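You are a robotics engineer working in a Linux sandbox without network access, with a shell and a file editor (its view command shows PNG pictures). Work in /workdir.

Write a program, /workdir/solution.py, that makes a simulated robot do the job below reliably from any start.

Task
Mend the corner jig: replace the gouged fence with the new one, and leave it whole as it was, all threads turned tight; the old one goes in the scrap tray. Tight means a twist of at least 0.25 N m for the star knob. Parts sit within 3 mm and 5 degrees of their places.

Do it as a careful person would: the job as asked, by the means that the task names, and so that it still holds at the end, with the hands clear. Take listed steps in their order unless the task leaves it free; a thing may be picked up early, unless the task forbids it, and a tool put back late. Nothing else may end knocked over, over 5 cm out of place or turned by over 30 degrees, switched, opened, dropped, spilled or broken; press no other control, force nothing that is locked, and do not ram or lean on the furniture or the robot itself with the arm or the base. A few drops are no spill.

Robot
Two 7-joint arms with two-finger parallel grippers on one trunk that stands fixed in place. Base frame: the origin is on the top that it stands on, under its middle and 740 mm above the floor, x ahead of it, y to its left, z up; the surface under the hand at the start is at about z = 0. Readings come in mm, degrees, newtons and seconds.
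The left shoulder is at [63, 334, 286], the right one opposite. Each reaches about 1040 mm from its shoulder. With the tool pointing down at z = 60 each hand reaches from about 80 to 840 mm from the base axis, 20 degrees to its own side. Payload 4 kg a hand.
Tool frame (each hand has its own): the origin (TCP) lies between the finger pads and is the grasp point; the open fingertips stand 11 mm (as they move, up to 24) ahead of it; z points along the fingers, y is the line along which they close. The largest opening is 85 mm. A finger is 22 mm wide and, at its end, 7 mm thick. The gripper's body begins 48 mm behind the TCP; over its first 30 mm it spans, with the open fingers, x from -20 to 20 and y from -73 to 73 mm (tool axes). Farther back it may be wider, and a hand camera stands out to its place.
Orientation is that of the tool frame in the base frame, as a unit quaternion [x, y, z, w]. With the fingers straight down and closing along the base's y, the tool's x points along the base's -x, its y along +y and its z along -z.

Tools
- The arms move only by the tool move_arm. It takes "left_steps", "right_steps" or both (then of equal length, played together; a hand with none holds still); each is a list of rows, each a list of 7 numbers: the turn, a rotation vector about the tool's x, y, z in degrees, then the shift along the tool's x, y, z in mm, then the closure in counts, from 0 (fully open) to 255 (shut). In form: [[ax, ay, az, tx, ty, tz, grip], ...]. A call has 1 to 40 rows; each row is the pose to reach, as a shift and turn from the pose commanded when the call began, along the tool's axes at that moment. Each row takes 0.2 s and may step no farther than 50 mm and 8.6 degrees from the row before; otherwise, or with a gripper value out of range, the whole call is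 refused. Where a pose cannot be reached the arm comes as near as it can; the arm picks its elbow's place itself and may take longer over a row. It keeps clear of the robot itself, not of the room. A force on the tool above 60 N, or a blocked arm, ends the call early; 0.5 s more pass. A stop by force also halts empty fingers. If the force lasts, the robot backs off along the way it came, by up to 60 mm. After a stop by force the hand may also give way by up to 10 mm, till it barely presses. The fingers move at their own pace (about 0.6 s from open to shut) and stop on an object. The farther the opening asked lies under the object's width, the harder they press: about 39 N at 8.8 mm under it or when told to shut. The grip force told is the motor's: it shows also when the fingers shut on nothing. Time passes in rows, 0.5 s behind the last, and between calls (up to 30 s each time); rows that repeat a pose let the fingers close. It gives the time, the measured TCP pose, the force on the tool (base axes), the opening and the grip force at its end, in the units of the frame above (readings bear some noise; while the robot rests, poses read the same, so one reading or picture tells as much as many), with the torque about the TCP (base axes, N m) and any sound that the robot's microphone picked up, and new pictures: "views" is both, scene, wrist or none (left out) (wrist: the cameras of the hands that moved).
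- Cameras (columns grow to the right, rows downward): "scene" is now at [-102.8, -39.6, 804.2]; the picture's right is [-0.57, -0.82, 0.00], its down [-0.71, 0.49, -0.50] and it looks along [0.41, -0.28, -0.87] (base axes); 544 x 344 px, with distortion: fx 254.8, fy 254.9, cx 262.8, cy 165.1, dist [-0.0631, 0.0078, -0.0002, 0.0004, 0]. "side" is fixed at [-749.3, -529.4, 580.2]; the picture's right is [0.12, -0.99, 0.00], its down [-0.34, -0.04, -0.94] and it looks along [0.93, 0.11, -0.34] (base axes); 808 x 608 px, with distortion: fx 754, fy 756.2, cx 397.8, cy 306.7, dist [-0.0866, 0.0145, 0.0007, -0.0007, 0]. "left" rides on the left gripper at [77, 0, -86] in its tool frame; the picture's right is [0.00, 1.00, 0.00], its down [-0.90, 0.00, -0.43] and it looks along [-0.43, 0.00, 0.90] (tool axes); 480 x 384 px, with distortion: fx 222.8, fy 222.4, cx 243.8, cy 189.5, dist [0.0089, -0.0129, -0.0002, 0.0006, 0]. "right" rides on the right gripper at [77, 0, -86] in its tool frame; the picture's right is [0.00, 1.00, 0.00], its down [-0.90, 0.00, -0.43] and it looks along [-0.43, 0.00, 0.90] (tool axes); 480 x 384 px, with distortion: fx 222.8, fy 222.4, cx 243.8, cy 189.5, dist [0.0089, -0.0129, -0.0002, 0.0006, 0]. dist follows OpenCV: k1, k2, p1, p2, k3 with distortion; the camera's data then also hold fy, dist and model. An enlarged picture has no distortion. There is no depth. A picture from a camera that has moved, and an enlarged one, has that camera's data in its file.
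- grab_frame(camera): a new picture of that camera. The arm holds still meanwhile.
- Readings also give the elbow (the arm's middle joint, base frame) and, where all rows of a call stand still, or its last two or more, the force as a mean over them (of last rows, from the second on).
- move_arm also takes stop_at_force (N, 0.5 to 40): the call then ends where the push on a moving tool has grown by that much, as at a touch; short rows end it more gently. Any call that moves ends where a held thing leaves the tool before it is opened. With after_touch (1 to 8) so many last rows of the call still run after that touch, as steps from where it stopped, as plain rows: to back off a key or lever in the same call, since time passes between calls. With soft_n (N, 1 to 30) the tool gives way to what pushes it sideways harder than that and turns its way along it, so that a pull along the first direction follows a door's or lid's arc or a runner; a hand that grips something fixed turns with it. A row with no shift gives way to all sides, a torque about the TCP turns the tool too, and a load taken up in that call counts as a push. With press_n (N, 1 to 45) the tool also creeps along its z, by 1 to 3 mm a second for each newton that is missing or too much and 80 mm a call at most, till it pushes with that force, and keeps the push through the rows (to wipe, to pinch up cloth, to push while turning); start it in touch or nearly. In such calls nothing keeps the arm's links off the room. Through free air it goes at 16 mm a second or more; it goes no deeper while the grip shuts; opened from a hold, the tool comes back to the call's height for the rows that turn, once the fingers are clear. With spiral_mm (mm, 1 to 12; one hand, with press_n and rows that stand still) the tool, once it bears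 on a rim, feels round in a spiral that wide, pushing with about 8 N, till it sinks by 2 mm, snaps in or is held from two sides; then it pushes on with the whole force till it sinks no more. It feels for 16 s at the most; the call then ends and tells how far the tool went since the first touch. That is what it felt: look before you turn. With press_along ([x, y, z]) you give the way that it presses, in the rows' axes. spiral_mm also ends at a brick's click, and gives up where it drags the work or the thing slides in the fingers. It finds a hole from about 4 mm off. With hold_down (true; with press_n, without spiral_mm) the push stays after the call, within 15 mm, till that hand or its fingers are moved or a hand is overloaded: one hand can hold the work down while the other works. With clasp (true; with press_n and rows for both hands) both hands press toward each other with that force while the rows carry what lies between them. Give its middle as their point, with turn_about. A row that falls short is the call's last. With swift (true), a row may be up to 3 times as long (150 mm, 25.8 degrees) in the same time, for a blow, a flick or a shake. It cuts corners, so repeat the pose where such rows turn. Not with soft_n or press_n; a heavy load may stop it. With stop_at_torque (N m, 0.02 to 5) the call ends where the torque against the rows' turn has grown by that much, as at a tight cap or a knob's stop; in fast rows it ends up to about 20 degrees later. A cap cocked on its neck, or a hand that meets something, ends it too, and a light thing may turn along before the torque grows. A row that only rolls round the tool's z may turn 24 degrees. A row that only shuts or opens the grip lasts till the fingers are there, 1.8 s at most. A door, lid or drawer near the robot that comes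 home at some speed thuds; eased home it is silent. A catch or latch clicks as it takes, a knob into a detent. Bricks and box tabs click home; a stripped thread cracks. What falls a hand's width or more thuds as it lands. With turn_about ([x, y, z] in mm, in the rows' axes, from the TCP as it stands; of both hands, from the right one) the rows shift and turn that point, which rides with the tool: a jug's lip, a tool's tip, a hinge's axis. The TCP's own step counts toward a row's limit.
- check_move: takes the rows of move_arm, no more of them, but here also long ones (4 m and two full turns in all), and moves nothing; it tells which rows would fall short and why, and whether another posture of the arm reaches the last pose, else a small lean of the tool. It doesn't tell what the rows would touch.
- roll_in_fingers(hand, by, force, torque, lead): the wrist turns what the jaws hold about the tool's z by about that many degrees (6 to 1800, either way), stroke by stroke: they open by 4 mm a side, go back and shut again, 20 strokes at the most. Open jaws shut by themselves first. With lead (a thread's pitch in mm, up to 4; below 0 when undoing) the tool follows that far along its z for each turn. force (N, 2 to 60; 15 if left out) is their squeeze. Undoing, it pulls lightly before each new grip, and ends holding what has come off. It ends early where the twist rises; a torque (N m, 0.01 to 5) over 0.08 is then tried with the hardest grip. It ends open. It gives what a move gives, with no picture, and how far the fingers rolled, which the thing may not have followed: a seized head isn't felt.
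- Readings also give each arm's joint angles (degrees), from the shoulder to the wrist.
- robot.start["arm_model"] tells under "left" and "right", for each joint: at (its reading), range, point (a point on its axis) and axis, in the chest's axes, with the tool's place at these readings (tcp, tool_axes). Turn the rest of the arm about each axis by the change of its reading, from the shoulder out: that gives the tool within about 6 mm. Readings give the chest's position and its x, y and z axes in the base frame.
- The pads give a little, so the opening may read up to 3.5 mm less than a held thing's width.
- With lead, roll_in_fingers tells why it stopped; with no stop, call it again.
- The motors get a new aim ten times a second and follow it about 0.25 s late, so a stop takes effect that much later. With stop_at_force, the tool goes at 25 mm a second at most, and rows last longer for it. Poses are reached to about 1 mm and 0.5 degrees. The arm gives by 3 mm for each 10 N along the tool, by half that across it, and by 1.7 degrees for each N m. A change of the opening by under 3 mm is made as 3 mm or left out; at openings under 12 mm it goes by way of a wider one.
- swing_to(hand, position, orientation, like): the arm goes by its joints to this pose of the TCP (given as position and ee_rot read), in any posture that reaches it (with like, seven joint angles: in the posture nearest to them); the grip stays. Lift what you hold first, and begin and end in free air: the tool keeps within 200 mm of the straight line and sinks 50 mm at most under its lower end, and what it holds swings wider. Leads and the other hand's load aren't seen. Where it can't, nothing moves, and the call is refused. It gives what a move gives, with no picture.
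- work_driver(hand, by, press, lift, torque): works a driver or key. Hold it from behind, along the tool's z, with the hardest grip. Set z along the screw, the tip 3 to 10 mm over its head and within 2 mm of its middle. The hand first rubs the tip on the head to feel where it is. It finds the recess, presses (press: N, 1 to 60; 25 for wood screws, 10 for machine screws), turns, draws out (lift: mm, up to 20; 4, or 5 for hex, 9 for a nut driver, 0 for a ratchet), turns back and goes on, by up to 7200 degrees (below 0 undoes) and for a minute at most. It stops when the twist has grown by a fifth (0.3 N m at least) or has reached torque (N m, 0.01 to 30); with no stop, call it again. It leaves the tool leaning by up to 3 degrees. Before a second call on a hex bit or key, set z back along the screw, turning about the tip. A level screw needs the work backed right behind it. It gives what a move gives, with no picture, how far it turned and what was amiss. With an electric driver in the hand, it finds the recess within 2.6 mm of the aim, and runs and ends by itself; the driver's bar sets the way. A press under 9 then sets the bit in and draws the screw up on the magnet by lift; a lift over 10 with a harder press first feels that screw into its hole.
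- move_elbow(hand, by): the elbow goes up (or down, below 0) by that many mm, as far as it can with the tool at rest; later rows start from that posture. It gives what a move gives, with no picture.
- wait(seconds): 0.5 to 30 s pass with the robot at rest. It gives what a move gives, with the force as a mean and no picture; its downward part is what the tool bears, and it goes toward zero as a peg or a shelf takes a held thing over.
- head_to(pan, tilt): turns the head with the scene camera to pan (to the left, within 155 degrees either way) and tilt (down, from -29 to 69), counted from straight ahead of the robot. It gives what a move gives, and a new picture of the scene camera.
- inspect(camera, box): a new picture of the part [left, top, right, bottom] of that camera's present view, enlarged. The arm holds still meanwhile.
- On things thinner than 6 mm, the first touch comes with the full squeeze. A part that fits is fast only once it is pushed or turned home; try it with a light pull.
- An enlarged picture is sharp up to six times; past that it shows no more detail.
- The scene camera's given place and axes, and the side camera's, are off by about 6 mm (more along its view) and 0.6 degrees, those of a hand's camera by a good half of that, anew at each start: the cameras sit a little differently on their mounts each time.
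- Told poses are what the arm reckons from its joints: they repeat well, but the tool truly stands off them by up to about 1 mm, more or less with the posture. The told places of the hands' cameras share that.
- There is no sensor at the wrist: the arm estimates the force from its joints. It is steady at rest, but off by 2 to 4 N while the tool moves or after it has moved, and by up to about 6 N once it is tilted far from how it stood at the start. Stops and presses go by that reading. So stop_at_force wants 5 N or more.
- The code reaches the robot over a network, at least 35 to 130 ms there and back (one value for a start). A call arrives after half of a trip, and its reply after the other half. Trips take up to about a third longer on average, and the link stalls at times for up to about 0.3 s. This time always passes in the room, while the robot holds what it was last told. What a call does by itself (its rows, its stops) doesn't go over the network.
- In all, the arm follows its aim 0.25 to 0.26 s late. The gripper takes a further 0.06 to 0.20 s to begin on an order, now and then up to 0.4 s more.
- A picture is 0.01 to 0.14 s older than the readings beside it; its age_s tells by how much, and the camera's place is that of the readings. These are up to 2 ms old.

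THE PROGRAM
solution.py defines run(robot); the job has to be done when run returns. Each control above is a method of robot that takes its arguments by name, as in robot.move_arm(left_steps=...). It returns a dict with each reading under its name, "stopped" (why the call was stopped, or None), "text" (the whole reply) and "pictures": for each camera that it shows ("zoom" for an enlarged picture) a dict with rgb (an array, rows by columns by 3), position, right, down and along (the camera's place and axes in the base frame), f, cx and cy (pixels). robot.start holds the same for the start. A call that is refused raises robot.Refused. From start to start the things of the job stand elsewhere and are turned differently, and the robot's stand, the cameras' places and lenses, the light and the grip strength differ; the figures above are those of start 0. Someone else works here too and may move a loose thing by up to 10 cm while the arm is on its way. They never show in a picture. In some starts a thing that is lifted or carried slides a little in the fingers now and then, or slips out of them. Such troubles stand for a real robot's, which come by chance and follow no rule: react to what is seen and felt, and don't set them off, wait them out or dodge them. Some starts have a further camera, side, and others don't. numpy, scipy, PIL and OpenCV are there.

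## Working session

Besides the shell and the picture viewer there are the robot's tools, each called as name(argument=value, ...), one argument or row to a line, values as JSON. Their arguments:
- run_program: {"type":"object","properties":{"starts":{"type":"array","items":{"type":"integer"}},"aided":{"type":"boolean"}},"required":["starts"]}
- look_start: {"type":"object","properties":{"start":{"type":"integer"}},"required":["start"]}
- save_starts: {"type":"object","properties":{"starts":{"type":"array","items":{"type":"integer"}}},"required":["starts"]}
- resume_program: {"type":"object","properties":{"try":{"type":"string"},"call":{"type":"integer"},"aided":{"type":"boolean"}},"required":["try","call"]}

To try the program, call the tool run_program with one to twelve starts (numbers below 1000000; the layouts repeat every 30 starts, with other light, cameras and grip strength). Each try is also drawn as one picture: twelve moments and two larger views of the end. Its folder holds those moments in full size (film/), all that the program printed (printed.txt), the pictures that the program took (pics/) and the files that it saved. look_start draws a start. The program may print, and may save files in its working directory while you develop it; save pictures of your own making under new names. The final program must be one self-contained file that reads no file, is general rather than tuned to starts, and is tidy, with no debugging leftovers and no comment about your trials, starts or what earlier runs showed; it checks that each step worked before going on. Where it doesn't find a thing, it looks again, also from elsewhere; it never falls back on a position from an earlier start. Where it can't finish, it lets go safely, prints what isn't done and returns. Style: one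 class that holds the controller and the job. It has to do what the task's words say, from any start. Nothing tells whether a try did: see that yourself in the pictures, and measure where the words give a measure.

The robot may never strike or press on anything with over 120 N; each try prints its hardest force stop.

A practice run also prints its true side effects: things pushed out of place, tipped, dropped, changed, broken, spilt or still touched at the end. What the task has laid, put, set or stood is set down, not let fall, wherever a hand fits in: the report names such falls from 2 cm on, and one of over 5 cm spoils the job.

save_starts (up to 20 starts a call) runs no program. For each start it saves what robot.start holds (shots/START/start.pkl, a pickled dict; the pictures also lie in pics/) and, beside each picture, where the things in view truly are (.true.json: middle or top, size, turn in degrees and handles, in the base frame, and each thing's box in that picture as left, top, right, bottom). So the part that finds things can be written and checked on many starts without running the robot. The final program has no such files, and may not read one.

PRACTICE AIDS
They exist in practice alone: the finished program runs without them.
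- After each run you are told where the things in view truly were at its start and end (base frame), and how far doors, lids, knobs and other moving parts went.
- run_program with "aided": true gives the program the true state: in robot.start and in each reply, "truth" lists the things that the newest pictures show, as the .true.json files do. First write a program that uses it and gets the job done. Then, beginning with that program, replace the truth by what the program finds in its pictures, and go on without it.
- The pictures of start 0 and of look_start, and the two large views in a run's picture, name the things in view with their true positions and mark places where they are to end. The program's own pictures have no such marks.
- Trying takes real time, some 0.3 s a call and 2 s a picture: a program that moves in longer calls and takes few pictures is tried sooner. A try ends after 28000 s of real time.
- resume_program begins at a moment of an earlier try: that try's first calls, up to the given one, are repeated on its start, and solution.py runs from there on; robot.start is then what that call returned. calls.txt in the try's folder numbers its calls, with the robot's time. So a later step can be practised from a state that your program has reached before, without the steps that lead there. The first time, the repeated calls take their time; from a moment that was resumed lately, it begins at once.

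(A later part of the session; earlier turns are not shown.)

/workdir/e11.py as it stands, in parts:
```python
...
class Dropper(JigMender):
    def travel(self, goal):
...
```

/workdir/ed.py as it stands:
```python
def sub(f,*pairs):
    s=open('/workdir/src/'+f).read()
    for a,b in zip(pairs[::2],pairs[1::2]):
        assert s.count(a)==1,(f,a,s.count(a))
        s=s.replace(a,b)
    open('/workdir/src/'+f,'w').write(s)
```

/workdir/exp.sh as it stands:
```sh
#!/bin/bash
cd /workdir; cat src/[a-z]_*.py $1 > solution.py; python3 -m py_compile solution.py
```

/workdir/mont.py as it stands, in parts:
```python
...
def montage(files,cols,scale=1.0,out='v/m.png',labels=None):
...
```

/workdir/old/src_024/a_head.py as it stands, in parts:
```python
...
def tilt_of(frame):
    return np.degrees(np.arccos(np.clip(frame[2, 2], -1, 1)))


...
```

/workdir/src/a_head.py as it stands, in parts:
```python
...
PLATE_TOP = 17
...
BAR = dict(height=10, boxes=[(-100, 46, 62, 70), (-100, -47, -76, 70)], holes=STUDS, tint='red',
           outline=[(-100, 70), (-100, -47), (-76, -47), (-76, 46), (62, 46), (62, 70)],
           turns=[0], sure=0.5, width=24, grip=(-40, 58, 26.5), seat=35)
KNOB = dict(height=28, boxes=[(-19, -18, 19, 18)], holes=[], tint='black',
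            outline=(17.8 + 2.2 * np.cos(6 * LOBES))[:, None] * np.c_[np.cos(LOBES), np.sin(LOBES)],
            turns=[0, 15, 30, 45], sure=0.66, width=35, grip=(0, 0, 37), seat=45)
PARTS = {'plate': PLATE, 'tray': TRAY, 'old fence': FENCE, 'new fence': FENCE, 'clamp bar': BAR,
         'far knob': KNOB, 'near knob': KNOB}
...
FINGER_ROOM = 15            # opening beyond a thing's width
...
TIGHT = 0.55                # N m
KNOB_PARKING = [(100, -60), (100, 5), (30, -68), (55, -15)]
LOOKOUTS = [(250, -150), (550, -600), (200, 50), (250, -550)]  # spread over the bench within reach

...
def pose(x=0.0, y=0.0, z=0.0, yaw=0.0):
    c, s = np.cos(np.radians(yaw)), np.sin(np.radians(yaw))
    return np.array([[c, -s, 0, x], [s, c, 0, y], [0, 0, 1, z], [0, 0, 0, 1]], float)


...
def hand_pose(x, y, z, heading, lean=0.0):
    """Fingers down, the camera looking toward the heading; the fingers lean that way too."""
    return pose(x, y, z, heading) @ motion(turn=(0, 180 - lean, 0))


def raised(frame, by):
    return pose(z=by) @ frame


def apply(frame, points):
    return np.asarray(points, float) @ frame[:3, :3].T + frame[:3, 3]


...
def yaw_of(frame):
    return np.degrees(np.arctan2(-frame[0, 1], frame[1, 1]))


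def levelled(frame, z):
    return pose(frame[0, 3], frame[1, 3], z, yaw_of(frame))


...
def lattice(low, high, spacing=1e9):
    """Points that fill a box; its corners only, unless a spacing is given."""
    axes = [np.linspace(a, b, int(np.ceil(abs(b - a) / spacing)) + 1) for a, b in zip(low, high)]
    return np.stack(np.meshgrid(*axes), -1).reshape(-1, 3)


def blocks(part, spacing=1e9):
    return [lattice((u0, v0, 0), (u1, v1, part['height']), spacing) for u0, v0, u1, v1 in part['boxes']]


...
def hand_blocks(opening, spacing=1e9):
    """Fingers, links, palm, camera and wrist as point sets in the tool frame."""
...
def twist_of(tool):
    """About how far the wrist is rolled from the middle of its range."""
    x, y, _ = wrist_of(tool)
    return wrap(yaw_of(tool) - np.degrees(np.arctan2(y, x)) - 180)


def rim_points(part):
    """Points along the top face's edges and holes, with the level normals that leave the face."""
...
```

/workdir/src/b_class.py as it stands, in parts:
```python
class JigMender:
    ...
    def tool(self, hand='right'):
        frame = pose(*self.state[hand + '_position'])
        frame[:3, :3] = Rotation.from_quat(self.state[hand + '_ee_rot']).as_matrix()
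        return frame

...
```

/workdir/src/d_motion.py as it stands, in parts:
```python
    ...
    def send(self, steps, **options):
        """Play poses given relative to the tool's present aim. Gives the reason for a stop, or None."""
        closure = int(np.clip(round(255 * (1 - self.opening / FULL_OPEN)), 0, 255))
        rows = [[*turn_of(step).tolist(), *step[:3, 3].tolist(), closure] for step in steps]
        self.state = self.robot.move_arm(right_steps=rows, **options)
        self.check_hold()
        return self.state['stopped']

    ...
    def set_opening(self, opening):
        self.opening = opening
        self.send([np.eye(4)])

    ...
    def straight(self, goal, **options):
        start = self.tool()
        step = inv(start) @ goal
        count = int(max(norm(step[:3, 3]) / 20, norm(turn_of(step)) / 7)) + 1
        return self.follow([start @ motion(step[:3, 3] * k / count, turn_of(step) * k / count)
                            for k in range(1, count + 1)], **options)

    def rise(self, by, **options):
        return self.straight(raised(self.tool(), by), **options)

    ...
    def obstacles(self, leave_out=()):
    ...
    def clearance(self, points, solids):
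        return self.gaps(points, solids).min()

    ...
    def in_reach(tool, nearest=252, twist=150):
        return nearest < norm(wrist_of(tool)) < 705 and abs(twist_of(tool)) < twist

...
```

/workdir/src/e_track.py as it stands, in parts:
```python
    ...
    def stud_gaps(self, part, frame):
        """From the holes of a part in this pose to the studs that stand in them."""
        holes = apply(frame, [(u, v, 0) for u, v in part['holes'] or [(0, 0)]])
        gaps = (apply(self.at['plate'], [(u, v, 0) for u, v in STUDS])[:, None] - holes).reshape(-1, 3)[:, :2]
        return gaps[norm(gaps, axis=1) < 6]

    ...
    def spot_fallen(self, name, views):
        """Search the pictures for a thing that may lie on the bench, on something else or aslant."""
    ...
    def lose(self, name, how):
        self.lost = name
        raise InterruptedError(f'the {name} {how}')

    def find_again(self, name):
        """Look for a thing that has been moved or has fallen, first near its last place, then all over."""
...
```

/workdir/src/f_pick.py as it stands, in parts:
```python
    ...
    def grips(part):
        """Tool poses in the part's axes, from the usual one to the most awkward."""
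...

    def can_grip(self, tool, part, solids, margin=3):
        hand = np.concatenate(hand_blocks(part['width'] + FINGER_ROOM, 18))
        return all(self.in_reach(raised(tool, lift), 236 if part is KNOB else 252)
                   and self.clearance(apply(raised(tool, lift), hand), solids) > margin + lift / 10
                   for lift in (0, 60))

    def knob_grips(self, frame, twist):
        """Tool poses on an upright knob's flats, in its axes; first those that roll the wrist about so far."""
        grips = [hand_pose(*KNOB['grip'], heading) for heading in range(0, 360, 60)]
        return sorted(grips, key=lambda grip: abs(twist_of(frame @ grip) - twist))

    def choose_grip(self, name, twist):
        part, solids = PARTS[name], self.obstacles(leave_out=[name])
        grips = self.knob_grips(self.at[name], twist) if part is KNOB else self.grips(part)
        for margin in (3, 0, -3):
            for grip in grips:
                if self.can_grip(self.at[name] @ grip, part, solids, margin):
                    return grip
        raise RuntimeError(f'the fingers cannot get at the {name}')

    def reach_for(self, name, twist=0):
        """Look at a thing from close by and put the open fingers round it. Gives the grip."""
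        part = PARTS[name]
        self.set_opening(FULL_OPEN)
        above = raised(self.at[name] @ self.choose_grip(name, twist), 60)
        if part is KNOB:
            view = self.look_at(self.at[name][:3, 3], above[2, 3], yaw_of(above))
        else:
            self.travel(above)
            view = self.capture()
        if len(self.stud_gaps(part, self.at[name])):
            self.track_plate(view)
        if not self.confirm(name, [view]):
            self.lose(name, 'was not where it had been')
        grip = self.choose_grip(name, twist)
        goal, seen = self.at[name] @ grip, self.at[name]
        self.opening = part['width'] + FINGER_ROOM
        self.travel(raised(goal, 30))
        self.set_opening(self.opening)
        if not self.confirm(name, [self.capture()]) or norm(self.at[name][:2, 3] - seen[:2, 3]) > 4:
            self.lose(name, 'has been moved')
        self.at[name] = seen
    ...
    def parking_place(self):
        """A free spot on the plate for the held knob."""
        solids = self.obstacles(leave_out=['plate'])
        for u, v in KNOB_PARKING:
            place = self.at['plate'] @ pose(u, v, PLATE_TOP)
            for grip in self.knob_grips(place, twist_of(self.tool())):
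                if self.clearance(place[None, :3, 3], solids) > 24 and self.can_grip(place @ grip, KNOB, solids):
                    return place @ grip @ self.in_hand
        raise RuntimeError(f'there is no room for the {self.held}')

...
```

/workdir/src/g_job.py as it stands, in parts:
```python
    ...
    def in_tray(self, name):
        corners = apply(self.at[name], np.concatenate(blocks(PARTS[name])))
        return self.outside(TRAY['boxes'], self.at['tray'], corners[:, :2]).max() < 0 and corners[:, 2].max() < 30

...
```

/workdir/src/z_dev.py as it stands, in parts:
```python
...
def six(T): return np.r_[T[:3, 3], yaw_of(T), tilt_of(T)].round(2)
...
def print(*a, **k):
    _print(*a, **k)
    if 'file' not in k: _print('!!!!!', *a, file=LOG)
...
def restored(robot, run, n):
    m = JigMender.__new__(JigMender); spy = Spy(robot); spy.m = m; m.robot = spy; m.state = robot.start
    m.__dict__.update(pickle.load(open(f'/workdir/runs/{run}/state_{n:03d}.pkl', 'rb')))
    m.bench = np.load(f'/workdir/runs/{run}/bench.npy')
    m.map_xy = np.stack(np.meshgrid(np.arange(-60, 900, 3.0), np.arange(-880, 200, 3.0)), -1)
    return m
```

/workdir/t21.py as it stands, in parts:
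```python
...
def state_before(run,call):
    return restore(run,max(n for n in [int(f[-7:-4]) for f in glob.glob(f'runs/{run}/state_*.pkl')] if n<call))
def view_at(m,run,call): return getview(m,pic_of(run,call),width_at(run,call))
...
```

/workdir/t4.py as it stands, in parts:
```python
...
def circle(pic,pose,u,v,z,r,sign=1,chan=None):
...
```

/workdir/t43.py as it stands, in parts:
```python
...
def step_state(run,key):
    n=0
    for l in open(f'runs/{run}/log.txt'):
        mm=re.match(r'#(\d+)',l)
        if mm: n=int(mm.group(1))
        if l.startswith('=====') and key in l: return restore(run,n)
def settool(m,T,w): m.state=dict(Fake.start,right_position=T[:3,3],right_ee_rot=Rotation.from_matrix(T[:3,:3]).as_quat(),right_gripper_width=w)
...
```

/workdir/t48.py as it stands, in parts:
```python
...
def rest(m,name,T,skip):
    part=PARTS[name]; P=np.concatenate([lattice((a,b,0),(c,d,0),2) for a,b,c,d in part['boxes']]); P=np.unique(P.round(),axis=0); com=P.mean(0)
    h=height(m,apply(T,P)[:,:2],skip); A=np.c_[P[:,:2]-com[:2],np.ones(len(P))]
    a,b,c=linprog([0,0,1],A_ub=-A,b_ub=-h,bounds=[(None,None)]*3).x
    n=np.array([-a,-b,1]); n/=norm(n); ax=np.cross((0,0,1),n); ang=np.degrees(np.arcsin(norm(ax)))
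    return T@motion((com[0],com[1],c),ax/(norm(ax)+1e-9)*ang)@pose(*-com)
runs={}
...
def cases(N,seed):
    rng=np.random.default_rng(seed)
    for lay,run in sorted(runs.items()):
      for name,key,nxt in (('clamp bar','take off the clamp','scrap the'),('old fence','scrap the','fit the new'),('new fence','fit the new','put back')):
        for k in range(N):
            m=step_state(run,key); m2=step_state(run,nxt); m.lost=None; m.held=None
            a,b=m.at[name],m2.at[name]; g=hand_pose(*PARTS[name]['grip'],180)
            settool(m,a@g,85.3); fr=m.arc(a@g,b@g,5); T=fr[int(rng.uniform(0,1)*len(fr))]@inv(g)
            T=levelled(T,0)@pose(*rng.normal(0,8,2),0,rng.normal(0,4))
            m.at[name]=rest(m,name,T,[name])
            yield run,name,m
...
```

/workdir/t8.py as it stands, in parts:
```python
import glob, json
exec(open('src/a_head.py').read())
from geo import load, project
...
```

```bash
cd /workdir && cat > t49.py <<'E'
from t48 import *
def centre_pose(part,c,yaw,tilt_frame=None):
    return None
for run,call,prev in (('025_start22',378,375),('025_start15',270,267)):
    m=state_before(run,call); m.held=None; m.lost=None
    vs=[view_at(m,run,c) for c in (prev-2,prev)]
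    print(m.spot_fallen('clamp bar',vs), six(inv(m.at['plate'])@m.at['clamp bar']))
    T=m.at['clamp bar']; solids=m.obstacles(leave_out=['clamp bar'])
    for room,shift in ((15,0),(15,5),(15,-5),(15,6.5),(15,-6.5)):
        hand=np.concatenate(hand_blocks(24+room,18)); fine=np.concatenate(hand_blocks(24+room,4)[:8])
        best=sorted([(round(m.clearance(apply(T@g@pose(y=shift),hand),solids),1),i) for i,g in enumerate(m.grips(BAR)) if m.in_reach(T@g)],reverse=True)[:4]
        print(room,shift,[(c,six(m.grips(BAR)[i])[[0,1,3,4]].round().tolist(),round(m.clearance(apply(T@m.grips(BAR)[i]@pose(y=shift),fine),solids),1)) for c,i in best])
    g=m.choose_grip('clamp bar',0); print('chosen',six(g),m.clearance(apply(T@g,np.concatenate(hand_blocks(39,18))),solids),m.clearance(apply(T@g,np.concatenate(hand_blocks(39,4)[:8])),solids))
E
python3 t49.py
```

```text
True [-34.92  40.64   7.84   1.39   6.99]
15 0 [(np.float64(-0.0), [-50.0, 58.0, 180.0, 156.0], np.float64(-0.1)), (np.float64(-0.0), [-50.0, 58.0, -0.0, 156.0], np.float64(-0.1)), (np.float64(-0.0), [-45.0, 58.0, 180.0, 168.0], np.float64(-0.0)), (np.float64(-0.0), [-45.0, 58.0, -0.0, 168.0], np.float64(-0.0))]
15 5 [(np.float64(0.2), [-45.0, 58.0, -0.0, 168.0], np.float64(0.2)), (np.float64(0.1), [-50.0, 58.0, -0.0, 156.0], np.float64(0.1)), (np.float64(-0.0), [-52.0, 58.0, -0.0, 150.0], np.float64(-0.0)), (np.float64(-0.6), [-54.0, 58.0, -0.0, 144.0], np.float64(-0.6))]
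15 -5 [(np.float64(0.2), [-45.0, 58.0, 180.0, 168.0], np.float64(0.2)), (np.float64(0.1), [-50.0, 58.0, 180.0, 156.0], np.float64(0.1)), (np.float64(-0.0), [-52.0, 58.0, 180.0, 150.0], np.float64(-0.0)), (np.float64(-0.6), [-54.0, 58.0, 180.0, 144.0], np.float64(-0.6))]
15 6.5 [(np.float64(0.2), [-45.0, 58.0, -0.0, 168.0], np.float64(0.2)), (np.float64(0.0), [-88.0, 36.0, 90.0, 150.0], np.float64(-0.4)), (np.float64(-0.0), [-88.0, 29.0, 90.0, 168.0], np.float64(-0.4)), (np.float64(0.0), [-50.0, 58.0, -0.0, 156.0], np.float64(0.0))]
15 -6.5 [(np.float64(0.2), [-45.0, 58.0, 180.0, 168.0], np.float64(0.2)), (np.float64(0.0), [-88.0, 36.0, -90.0, 150.0], np.float64(-0.4)), (np.float64(-0.0), [-88.0, 29.0, -90.0, 168.0], np.float64(-0.4)), (np.float64(0.0), [-50.0, 58.0, 180.0, 156.0], np.float64(0.0))]
chosen [-40.   58.   26.5 180.  180. ] -2.441745763368555 -2.441745763368555
True [-39.21  41.26   7.77   3.15   7.67]
15 0 [(np.float64(-1.1), [-30.0, 58.0, 180.0, 168.0], np.float64(-1.1)), (np.float64(-1.1), [-30.0, 58.0, -0.0, 168.0], np.float64(-1.1)), (np.float64(-1.1), [-45.0, 58.0, 180.0, 168.0], np.float64(-1.1)), (np.float64(-1.1), [-45.0, 58.0, -0.0, 168.0], np.float64(-1.1))]
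15 5 [(np.float64(2.5), [-88.0, 24.0, 90.0, 180.0], np.float64(2.2)), (np.float64(2.3), [-88.0, 29.0, 90.0, 168.0], np.float64(2.3)), (np.float64(1.9), [-88.0, 14.0, 90.0, 168.0], np.float64(1.5)), (np.float64(1.7), [-88.0, 9.0, 90.0, 180.0], np.float64(1.3))]
15 -5 [(np.float64(2.5), [-88.0, 34.0, -90.0, 156.0], np.float64(2.4)), (np.float64(2.5), [-88.0, 24.0, -90.0, 180.0], np.float64(2.2)), (np.float64(2.4), [-88.0, 36.0, -90.0, 150.0], np.float64(2.4)), (np.float64(2.3), [-88.0, 29.0, -90.0, 168.0], np.float64(2.3))]
15 6.5 [(np.float64(3.1), [-88.0, 29.0, 90.0, 168.0], np.float64(3.1)), (np.float64(3.1), [-88.0, 9.0, 90.0, 180.0], np.float64(2.8)), (np.float64(3.1), [-88.0, 24.0, 90.0, 180.0], np.float64(3.1)), (np.float64(2.8), [-88.0, 14.0, 90.0, 168.0], np.float64(2.9))]
15 -6.5 [(np.float64(3.1), [-88.0, 29.0, -90.0, 168.0], np.float64(3.1)), (np.float64(3.1), [-88.0, 9.0, -90.0, 180.0], np.float64(2.8)), (np.float64(3.1), [-88.0, 24.0, -90.0, 180.0], np.float64(3.1)), (np.float64(3.0), [-88.0, 36.0, -90.0, 150.0], np.float64(3.0))]
chosen [-40.   58.   26.5 180.  180. ] -1.993452934212172 -1.993452934212172
```

```bash
cd /workdir && ls runs/025_start22/state_* && cat e10.py | head -30; cat > e12.py <<'E'
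def run(robot):
    m = restored(robot, '025_start22', STATE_N); m.held = None; m.lost = None; m.opening = 85.3
    m.at['clamp bar'] = pose(430, -384, 0, -44) @ pose(19, -11.5)
    m.find_again('clamp bar')
    T = m.at['clamp bar']
    for force, way in ((5, (-20, 20)), (10, (-20, 20))):
        T = m.at['clamp bar']
        top = apply(T, (-70, 58, 10))
        m.opening = 0
        goal = hand_pose(top[0], top[1], top[2] + 25, yaw_of(T) + 180)
        m.travel(raised(goal, 40)); m.set_opening(0)
        m.straight(raised(goal, -8), stop_at_force=6)
        d = m.tool()[:3, :3].T @ m.at['plate'][:3, :3] @ (*way, 0)
        m.send([pose(*(d * k / 10)) for k in range(1, 11)], press_n=force)
        m.rise(50)
        m.find_again('clamp bar')
E
n=$(ls runs/025_start22/state_* | sed 's/.*state_//;s/.pkl//' | awk '$1<376' | tail -1); sed -i "s/STATE_N/$((10#$n))/" e12.py; ./exp.sh e12.py
```

```text
runs/025_start22/state_000.pkl
runs/025_start22/state_001.pkl
runs/025_start22/state_010.pkl
runs/025_start22/state_021.pkl
runs/025_start22/state_136.pkl
runs/025_start22/state_247.pkl
runs/025_start22/state_281.pkl
runs/025_start22/state_316.pkl
runs/025_start22/state_356.pkl
def run(robot):
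    spy = Spy(robot); m = JigMender(spy); spy.m = m
    log('left', robot.start['left_position'], robot.start['left_joint angles'])
    r = robot.head_to(pan=40, tilt=-5)
    cv2.imwrite('up.png', np.uint8(r['pictures']['scene']['rgb'])[..., ::-1])
```

resume_program(
  try="runs/025_start22",
  call=376,
  aided=true,
)

```text
start 22: the program ran to its end; ended at 643 s after 28 calls; force stops 0; side effects: none; picture: runs/026_start22/film.png
truly, at the start (base frame, mm): new fence middle [241.0, -137.0, 9.0], turned -57.0 degrees; clamp bar middle [427.0, -437.0, 40.0], turned -45.0 degrees; star knob middle [505.0, -450.0, 59.0], turned -45.0 degrees; star knob middle [349.0, -418.0, 59.0], turned -45.0 degrees; gouged fence middle [428.0, -452.0, 26.0], turned -45.0 degrees; scrap tray top [644.0, -643.0, 4.0], turned -45.0 degrees; jig plate middle [432.0, -459.0, 26.0], turned -45.0 degrees; scrap tray middle [644.0, -643.0, 18.0], turned -45.0 degrees; jig leaflet middle [682.0, -348.0, 133.0], turned -52.0 degrees
truly, at the end (base frame, mm): new fence middle [428.0, -452.0, 26.0], turned -45.0 degrees; clamp bar middle [434.0, -339.0, 5.0], turned -47.0 degrees; star knob middle [460.0, -572.0, 31.0], turned -165.0 degrees; star knob middle [506.0, -527.0, 31.0], turned 75.0 degrees; gouged fence middle [644.0, -651.0, 13.0], turned -45.0 degrees; scrap tray top [644.0, -643.0, 4.0], turned -45.0 degrees; jig plate middle [432.0, -459.0, 26.0], turned -45.0 degrees; jig leaflet middle [682.0, -348.0, 133.0], turned -52.0 degrees; scrap tray middle [644.0, -643.0, 18.0], turned -45.0 degrees
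```

```bash
cd /workdir && cut -c1-230 runs/026_start22/log.txt | grep -v spot
```

```text
#1 t587 move 1x [ 0.  0. -0.  0. -0.  0.  0.]  -> [ 420.8 -413.2  190.3] h-142.1 l0.2 F [0.7, 1.3, -2.5] w 85.1 J [-13  16   0 110  52] 
      TRUTH new fence [(428.0, -452.0, 26.0, -45.0, 0)]
      TRUTH clamp bar [(430.0, -384.0, 15.0, -44.0, 7)]
      TRUTH star knob [(460.0, -572.0, 31.0, -165.0, 0), (506.0, -527.0, 31.0, 75.0, 0)]
      TRUTH gouged fence [(644.0, -651.0, 13.0, -45.0, 0)]
      TRUTH jig plate [(432.0, -459.0, 26.0, -45.0, 0)]
      TRUTH jig leaflet [(682.0, -348.0, 133.0, -52.0, 0)]
      TRUTH scrap tray [(644.0, -643.0, 18.0, -45.0, 0)]
#2 t588 move 1x [0. 0. 0. 0. 0. 0. 0.]  -> [ 420.8 -413.2  190.3] h-142.1 l0.2 F [0.7, 1.6, -2.8] w 85.1 J [-13  16   0 110  52] 
#3 t592 move 15x [ -0.2   0.1  92.   42.5 -46.4   0.5   0. ]  -> [ 426.2 -350.6  190.3] h126.0 l0.1 F [-0.9, 0.1, -0.9] w 85.1 J [  9  16  16 112 -45] 
#4 grab_frame
#5 t596 move 16x [   0.1   -0.1 -100.     7.8    7.1    0.3    0. ]  -> [ 425.4 -361.   189.6] h-134.2 l0.2 F [0.0, 1.8, -2.6] w 85.1 J [ -8  16  -4 111  49] 
#6 grab_frame
   confirm clamp bar centre [ 430.48 -383.75   15.26] [-43.5    6.84] share 0.92 
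#7 t605 move 14x [  0.2   0.1  89.3  33.4 -31.2  98.3 255. ]  -> [ 425.7 -315.5   91.7] h136.4 l0.1 F [0.9, 1.6, -0.2] w 0.0 J [ 14  27  16 120 -33] 
#8 t605 move 1x [  0.   0.   0.   0.   0.   0. 255.]  -> [ 425.9 -315.6   91.9] h136.5 l0.1 F [0.6, 1.4, -0.3] w 0.0 J [ 14  27  16 119 -33] 
#9 t608 move 3x [  0.    0.1  -0.    0.3  -0.3  48.7 255. ] {'stop_at_force': 6} -> [ 427.5 -314.8   50.5] h136.5 l0.2 F [-0.1, 0.6, 1.2] w 0.0 J [ 11  33  13 121 -31] stopped in row 3 (right hand): the force on the tool changed b
      TRUTH clamp bar [(432.0, -383.0, 19.0, -44.0, 8)]
#10 t611 move 10x [  0.    0.    0.  -19.5 -20.4   0.1 255. ] {'press_n': 5} -> [ 426.5 -286.9   35. ] h136.6 l0.1 F [-2.3, 0.7, -0.5] w 0.0 J [ 15  35  12 121 -34] 
      TRUTH clamp bar [(433.0, -366.0, 5.0, -47.0, 0)]
#11 t612 move 3x [ -0.    0.    0.   -0.1   0.  -50.  255. ]  -> [ 426.7 -287.2   85.3] h136.5 l0.1 F [-1.3, 1.6, -2.4] w 0.0 J [ 18  28  16 119 -36] 
#12 t613 move 2x [ -0.    0.    0.   -0.   -0.1 -29.7 255. ]  -> [ 426.  -287.6  115.3] h136.5 l0.1 F [-0.1, 0.8, -1.6] w 0.0 J [ 19  24  17 118 -38] 
#13 t614 move 1x [0. 0. 0. 0. 0. 0. 0.]  -> [ 426.  -287.7  115. ] h136.5 l0.1 F [-0.1, 1.1, -1.7] w 85.1 J [ 19  24  17 118 -38] 
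#14 t616 move 5x [  0.1   0.1  10.5  43.7  45.3 -75.    0. ]  -> [ 425.7 -350.4  189.9] h126.3 l0.6 F [-0.1, 0.0, -3.7] w 85.1 J [ 15  16  23 112 -42] 
#15 grab_frame
#16 t620 move 16x [ -0.2  -0.6 -99.7   8.9   6.4  -0.1   0. ]  -> [ 426.3 -361.2  189.5] h-134.4 l0.3 F [-0.4, 1.5, -2.1] w 85.1 J [ -2  16   3 111  51] 
#17 grab_frame
   confirm clamp bar centre [ 433.03 -365.79    5.  ] [-47.27   0.  ] share 0.91 
#18 t628 move 15x [  0.3   0.1  92.9  51.1 -40.8 114.1 255. ]  -> [ 432.  -296.5   75.2] h132.6 l0.4 F [-1.2, 0.1, -1.6] w 0.0 J [ 21  31  22 119 -31] 
#19 t629 move 1x [  0.   0.   0.   0.   0.   0. 255.]  -> [ 432.1 -296.5   75.5] h132.7 l0.4 F [-1.0, 0.2, -1.7] w 0.0 J [ 21  30  22 119 -31] 
#20 t631 move 3x [ -0.1   0.4  -0.    0.9  -0.1  48.5 255. ] {'stop_at_force': 6} -> [ 432.5 -296.5   34.1] h132.7 l0.1 F [-1.6, -0.5, -0.9] w 0.0 J [ 18  36  19 121 -28] stopped in row 3 (right hand): the force on the tool change
#21 t634 move 10x [  0.    0.    0.  -20.8 -19.1  -0.1 255. ] {'press_n': 10} -> [ 433.4 -270.    33.8] h132.6 l0.1 F [-2.3, -5.5, 11.0] w 0.0 J [ 23  36  19 120 -32] 
      TRUTH clamp bar [(434.0, -340.0, 5.0, -47.0, 0)]
#22 t635 move 3x [ -0.    0.    0.    0.1  -0.  -50.  255. ]  -> [ 432.5 -268.3   79.9] h132.7 l0.1 F [-2.1, -0.2, -2.7] w 0.0 J [ 27  30  24 118 -36] 
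      TRUTH clamp bar [(434.0, -339.0, 5.0, -47.0, 0)]
#23 t636 move 2x [  0.    0.   -0.    0.1  -0.  -35.1 255. ]  -> [ 432.7 -268.9  115.1] h132.7 l0.1 F [-1.5, -0.1, -3.7] w 0.0 J [ 29  26  26 116 -39] 
#24 t638 move 1x [0. 0. 0. 0. 0. 0. 0.]  -> [ 433.  -268.5  114.5] h132.7 l0.1 F [-1.0, 0.7, -3.7] w 85.1 J [ 29  26  26 116 -39] 
#25 t639 move 5x [ -0.   -0.1   3.9  45.2  45.4 -75.5   0. ]  -> [ 429.7 -332.6  190.3] h128.9 l0.3 F [-0.4, 0.9, -0.8] w 85.1 J [ 24  18  31 111 -38] 
#26 grab_frame
#27 t643 move 16x [ -0.2   0.2 -99.9   8.4   6.5   0.3   0. ]  -> [ 430.7 -342.8  190.2] h-131.3 l0.2 F [-0.1, -0.9, -3.0] w 85.1 J [  5  16   9 111  54] 
#28 grab_frame
   confirm clamp bar centre [ 434.05 -338.97    5.  ] [-46.98   0.  ] share 0.94 
```

```bash
cd /workdir && cp -r src old/src_025 && cat > t50.py <<'E'
from t48 import *
ims=[]
for lay,run in sorted(runs.items()):
    m=step_state(run,'scrap the'); P=m.at['plate']
    room=ndimage.distance_transform_edt(m.bench)*3
    def at(xy): return room[int(round((xy[1]+880)/3)),int(round((xy[0]+60)/3))]
    print(run,'tray',six(inv(P)@m.at['tray'])[[0,1,3]].round(),'bar',six(inv(P)@m.at['clamp bar'])[[0,1,3]].round(),'room',[int(at(apply(P,(u,v,0)))) for u,v in((150,-135),(170,-135),(210,-135),(230,-135))])
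    im=np.uint8(m.bench*150)[...,None].repeat(3,2).copy()
    for n,T in m.at.items():
        for b in blocks(PARTS[n]):
            q=(apply(T,b)[:,:2]-(-60,-880))/3; cv2.polylines(im,[cv2.convexHull(q.astype(np.int32))],True,(0,0,255) if n=='clamp bar' else (0,255,0))
    for u in (165,225): cv2.circle(im,tuple(int(x) for x in (apply(P,(u,-135,0))[:2]-(-60,-880))/3),6,(255,255,0))
    ims.append(im[::-1].copy())
montage(ims,7,0.62,'v/m.png',labels=[r for _,r in sorted(runs.items())])
E
python3 t50.py
```

```text
024_start60 tray [284.  20.  -0.] bar [  36. -183.   -5.] room [53, 48, 49, 46]
024_start61 tray [282.  22.  -0.] bar [   8. -213.  -35.] room [60, 55, 53, 55]
022_start32 tray [281.  23.   0.] bar [-74.  65.  -6.] room [57, 53, 55, 53]
024_start64 tray [279.  15.  -0.] bar [  29. -192.  -15.] room [55, 50, 48, 50]
021_start5 tray [286.  21.  -0.] bar [ -4. -97. 145.] room [57, 53, 50, 53]
024_start66 tray [283.  23.   0.] bar [-74.  63.  -5.] room [55, 51, 51, 51]
024_start67 tray [285.  23.   0.] bar [-126.   34.   55.] room [60, 55, 55, 55]
024_start68 tray [276.  15.  -1.] bar [   2. -191.  -16.] room [53, 50, 50, 50]
024_start69 tray [279.  14.  -1.] bar [-153.   61.    4.] room [50, 40, 37, 48]
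021_start10 tray [279.  24.  -0.] bar [  6. -93. 145.] room [60, 57, 53, 57]
024_start71 tray [275.  15.  -1.] bar [  85. -192.  -16.] room [49, 48, 48, 48]
021_start12 tray [280.  24.   0.] bar [-78.  68.  -5.] room [55, 55, 55, 55]
024_start43 tray [284.  28.   0.] bar [-135.   26.   45.] room [60, 59, 57, 57]
024_start46 tray [290.  22.  -1.] bar [  26. -192.  -16.] room [56, 51, 50, 50]
021_start18 tray [287.  20.  -0.] bar [-68.  67.  -5.] room [55, 50, 50, 50]
021_start19 tray [281.  23.   0.] bar [-88.  73.  15.] room [57, 57, 55, 55]
021_start20 tray [288.  23.  -0.] bar [-63.  63.  -5.] room [59, 53, 53, 53]
021_start21 tray [287.  18.  -1.] bar [-71.  65.  -5.] room [51, 48, 46, 48]
021_start22 tray [286.  26.   0.] bar [-75.  76.   5.] room [60, 54, 56, 53]
024_start53 tray [285.  23.  -0.] bar [  62. -191.  -15.] room [57, 53, 54, 54]
024_start54 tray [279.  23.  -0.] bar [  29. -191.  -15.] room [57, 53, 55, 55]
022_start25 tray [283.  20.  -0.] bar [-77.  60.  -5.] room [53, 53, 50, 50]
022_start26 tray [280.  17.  -1.] bar [  21. -190.  -16.] room [53, 48, 50, 48]
022_start27 tray [279.  20.   0.] bar [-74.  62.  -5.] room [53, 53, 50, 50]
022_start28 tray [281.  15.  -0.] bar [-65.  64.  -5.] room [49, 46, 46, 44]
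022_start29 tray [283.  24.  -0.] bar [   6. -213.  -35.] room [61, 57, 57, 57]
```

View /workdir/v/m.png

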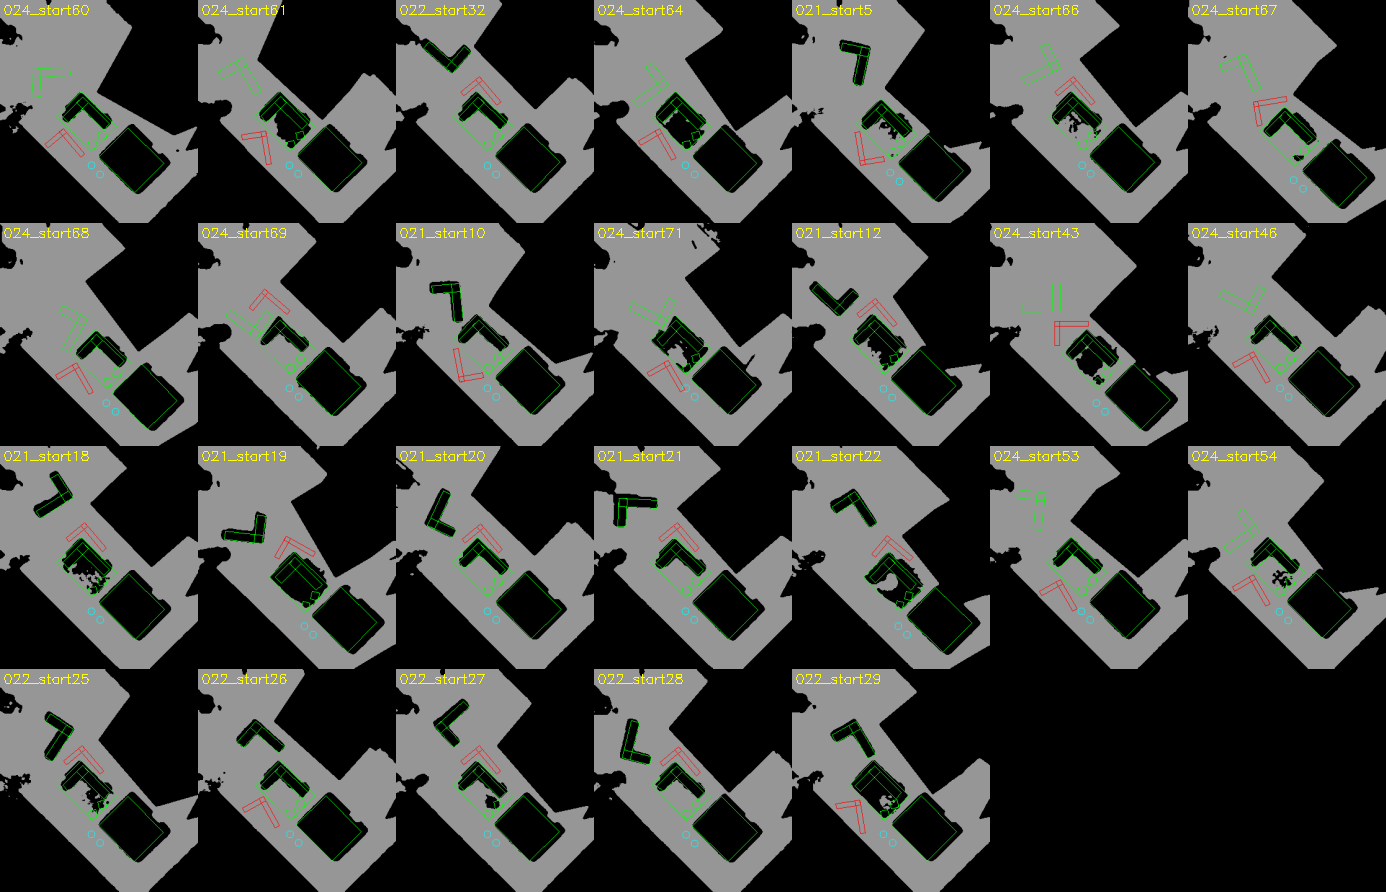

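```bash
cd /workdir && cat ed.py && python3 - <<'E'
from ed import sub
sub('a_head.py', "KNOB_PARKING = [(100, -60), (100, 5), (30, -68), (55, -15)]\n",
"KNOB_PARKING = [(255, -135, 0), (195, -135, 0), (100, -60, PLATE_TOP), (100, 5, PLATE_TOP)]\n")
sub('f_pick.py', '''        """A free spot on the plate for the held knob."""
        solids = self.obstacles(leave_out=['plate'])
        for u, v in KNOB_PARKING:
            place = self.at['plate'] @ pose(u, v, PLATE_TOP)
            for grip in self.knob_grips(place, twist_of(self.tool())):
                if self.clearance(place[None, :3, 3], solids) > 24 and self.can_grip(place @ grip, KNOB, solids):
                    return place @ grip @ self.in_hand
''', '''        """A free spot for the held knob: on the bench, where no part is carried over it, or else on the plate."""
        solids = self.obstacles(leave_out=['plate'])
        for u, v, z in KNOB_PARKING:
            place = self.at['plate'] @ pose(u, v, z)
            supported = z == PLATE_TOP or self.bench[norm(self.map_xy - place[:2, 3], axis=2) < 28].all()
            if supported and self.clearance(place[None, :3, 3], solids) > 24:
                for grip in self.knob_grips(place, twist_of(self.tool())):
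                    if self.can_grip(place @ grip, KNOB, solids):
                        return place @ grip @ self.in_hand
''',
'''    def can_grip(self, tool, part, solids, margin=3):
        hand = np.concatenate(hand_blocks(part['width'] + FINGER_ROOM, 18))
''', '''    def can_grip(self, tool, part, solids, margin=3, shut=False):
        hand = np.concatenate(hand_blocks(0 if shut else part['width'] + FINGER_ROOM, 18))
''',
'''    def choose_grip(self, name, twist):
        part, solids = PARTS[name], self.obstacles(leave_out=[name])
        grips = self.knob_grips(self.at[name], twist) if part is KNOB else self.grips(part)
        for margin in (3, 0, -3):
            for grip in grips:
                if self.can_grip(self.at[name] @ grip, part, solids, margin):
                    return grip
        raise RuntimeError(f'the fingers cannot get at the {name}')
''', '''    def choose_grip(self, name, twist):
        """The handiest grip that has room for the fingers. A loose part that has none is drawn into the open."""
        part, solids = PARTS[name], self.obstacles(leave_out=[name])
        grips = self.knob_grips(self.at[name], twist) if part is KNOB else self.grips(part)
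        for margin in (3, 1.5, 0, -3):
            if margin == 0 and part is not KNOB and not len(self.stud_gaps(part, self.at[name])):
                self.draw_out(name, [self.at[name] @ grip for grip in grips], solids)
            for grip in grips:
                if self.can_grip(self.at[name] @ grip, part, solids, margin):
                    return grip
        raise RuntimeError(f'the fingers cannot get at the {name}')

    def draw_out(self, name, tools, solids):
        """Slide a flat part under the shut fingertips to where one of these grips is free, if there is such a way."""
        part = PARTS[name]
        top = apply(self.at[name], rim_points(part)[0])
        room = min(self.clearance(top, solids), 0) - 1
        for shift in sorted(lattice((-45, -45, 0), (45, 45, 0), 15), key=norm):
            if (all(self.clearance(top + shift * share, solids) > room for share in np.linspace(0, 1, 13))
                    and any(self.can_grip(pose(*shift) @ tool, part, solids) for tool in tools[::5])):
                for touch in (raised(tool, part['height']) for tool in tools):
                    if all(self.can_grip(end, part, solids, shut=True) for end in (touch, pose(*shift) @ touch)):
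                        self.travel(raised(touch, 40))
                        self.set_opening(0)
                        if self.straight(raised(touch, -10), stop_at_force=6):
                            down, along = np.array([(0, 0, -1), shift * 1.2]) @ self.tool()[:3, :3]
                            self.send([pose(*along * share) for share in np.linspace(0.1, 1, 10)],
                                      press_n=8, press_along=down.round(4).tolist())
                        self.lose(name, 'had to be drawn into the open')
''')
E
cat >> t48.py <<'E'
E
cat > t51.py <<'E'
from t48 import *
import collections
C=collections.defaultdict(collections.Counter)
class Done(Exception): pass
for run,name,m in cases(int(sys.argv[1]),int(sys.argv[2])):
    if tilt_of(m.at[name])>25 or (name=='old fence' and m.in_tray(name)): continue
    hist=[]; t=time.time()
    m.travel=lambda g:settool(m,g,85.3); m.set_opening=lambda o:None
    m.straight=lambda g,**k:settool(m,g,0) or True
    def send(steps,**k):
        d=m.tool()[:3,:3]@steps[-1][:3,3]; hist.append((d@m.at['plate'][:3,:3]).round().tolist()+[round(180-tilt_of(m.tool()))])
        m.at[name]=rest(m,name,pose(*d*0.9)@levelled(m.at[name],0),[name])
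    m.send=send; start=six(inv(m.at['plate'])@m.at[name]); res='loop'
    for k in range(4):
        m.lost=None
        try:
            g=m.choose_grip(name,0); c=m.clearance(apply(m.at[name]@g,np.concatenate(hand_blocks(PARTS[name]['width']+15,18))),m.obstacles(leave_out=[name]))
            res=('ok' if c>1.5 else 'tight')+str(k); break
        except InterruptedError: pass
        except RuntimeError: res='none'; break
    C[name][res]+=1
    if res!='ok0': print(run,name,res,start,hist,f'{time.time()-t:.0f}s',flush=True)
print(dict(C))
E
(timeout 560 python3 t51.py 4 2 > v/a.txt &) ; timeout 560 python3 t51.py 4 1; sleep 5; cat v/a.txt
```

```text
def sub(f,*pairs):
    s=open('/workdir/src/'+f).read()
    for a,b in zip(pairs[::2],pairs[1::2]):
        assert s.count(a)==1,(f,a,s.count(a))
        s=s.replace(a,b)
    open('/workdir/src/'+f,'w').write(s)
024_start61 old fence ok1 [254.81  17.12  19.08  -1.86   9.78] [[13.0, -64.0, -0.0, 10]] 2s
022_start32 clamp bar ok1 [-22.94  28.69  25.14   0.35   7.43] [[13.0, 13.0, -0.0, 7]] 1s
024_start66 clamp bar ok1 [-59.81  37.65   8.7   -1.3   10.36] [[-13.0, -13.0, -0.0, 10]] 0s
024_start66 clamp bar ok2 [-27.23  26.73  17.    -2.42   0.  ] [[-25.0, 0.0, -0.0, 0], [-25.0, 0.0, 0.0, 10]] 1s
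024_start66 old fence ok1 [243.55   7.32  20.44  -4.61  10.24] [[-51.0, 0.0, -0.0, 10]] 2s
024_start69 old fence ok1 [243.41   6.91  19.4    3.74  10.52] [[12.0, -64.0, -0.0, 11]] 2s
021_start12 clamp bar ok2 [-31.39  30.52  17.     0.48   0.  ] [[-25.0, -0.0, 0.0, 0], [-13.0, 13.0, 0.0, 10]] 1s
021_start12 old fence ok1 [242.34  23.18  19.88   1.12  10.52] [[-64.0, -13.0, -0.0, 11]] 2s
021_start19 old fence ok1 [254.02  10.47  19.08  -2.02   9.72] [[12.0, -64.0, 0.0, 10]] 2s
021_start20 clamp bar ok2 [-26.19  29.49  17.    -0.96   0.  ] [[-25.0, 0.0, 0.0, 0], [-25.0, 0.0, -0.0, 10]] 1s
021_start20 old fence ok1 [260.64  30.12  18.51   7.05  10.16] [[-0.0, -76.0, -0.0, 10]] 2s
021_start21 old fence ok1 [246.3   10.39  20.07  -1.46  10.64] [[-51.0, 0.0, -0.0, 11]] 2s
022_start25 clamp bar ok1 [-54.48  42.1   13.03  -5.54   7.45] [[-13.0, 13.0, 0.0, 7]] 1s
{'clamp bar': Counter({'ok0': 96, 'ok1': 3, 'ok2': 3}), 'old fence': Counter({'ok0': 88, 'ok1': 7}), 'new fence': Counter({'ok0': 102})}
022_start32 clamp bar ok1 [-46.28  45.94   0.     0.25   0.  ] [[-25.0, 0.0, -0.0, 0]] 1s
022_start32 old fence ok1 [246.53  23.78  19.5   -0.64  10.28] [[-64.0, -12.0, 0.0, 10]] 3s
024_start66 clamp bar ok2 [-40.85  42.44   7.68  -2.54   7.02] [[-13.0, 13.0, 0.0, 7], [-13.0, -13.0, -0.0, 0]] 1s
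024_start68 old fence ok1 [245.02  13.95  19.14  -2.41  10.05] [[-64.0, -12.0, 0.0, 10]] 2s
021_start12 clamp bar ok1 [-46.64  46.49   0.     0.06   0.  ] [[-25.0, -0.0, -0.0, 0]] 1s
024_start43 clamp bar ok1 [-33.17   9.21  26.23   9.44  10.95] [[-13.0, -13.0, -0.0, 11]] 0s
024_start43 clamp bar ok1 [-36.65  10.12  26.23   7.98  10.95] [[-13.0, -13.0, -0.0, 11]] 0s
021_start18 clamp bar ok1 [-56.05  39.5    8.7    0.12  10.36] [[-13.0, -13.0, -0.0, 10]] 0s
021_start20 clamp bar ok2 [-30.82  33.12  17.     1.12   0.  ] [[-13.0, 13.0, -0.0, 0], [-13.0, 13.0, -0.0, 7]] 1s
021_start20 clamp bar ok1 [-55.03  50.81   0.    -1.4    0.  ] [[-13.0, -13.0, 0.0, 0]] 0s
021_start20 clamp bar ok1 [-13.65  30.31  25.14   0.48   7.43] [[13.0, 13.0, 0.0, 7]] 1s
021_start21 clamp bar ok1 [-53.18  51.94   0.    -4.87   0.  ] [[-13.0, 13.0, -0.0, 0]] 1s
021_start21 clamp bar ok2 [-27.42  35.74  17.    -2.01   0.  ] [[-13.0, 13.0, 0.0, 0], [13.0, 13.0, -0.0, 7]] 1s
021_start21 clamp bar ok1 [-30.32  15.68  26.23   0.65  10.95] [[-25.0, 0.0, -0.0, 11]] 1s
021_start22 clamp bar ok1 [-48.24  39.21   8.7    2.71  10.36] [[-25.0, 0.0, -0.0, 10]] 1s
022_start25 clamp bar ok1 [-31.37  21.14  26.23  -1.62  10.95] [[-25.0, -0.0, 0.0, 11]] 0s
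022_start27 clamp bar ok2 [-28.27  34.69  17.     2.77   0.  ] [[-13.0, 13.0, 0.0, 0], [13.0, 13.0, 0.0, 7]] 1s
022_start28 clamp bar ok1 [-23.54  29.38  25.14   0.41   7.43] [[13.0, 13.0, -0.0, 7]] 1s
022_start29 old fence ok1 [239.66  19.54  20.56  -1.32  10.77] [[-51.0, 0.0, -0.0, 11]] 1s
{'clamp bar': Counter({'ok0': 87, 'ok1': 12, 'ok2': 4}), 'old fence': Counter({'ok0': 89, 'ok1': 3}), 'new fence': Counter({'ok0': 104})}
```

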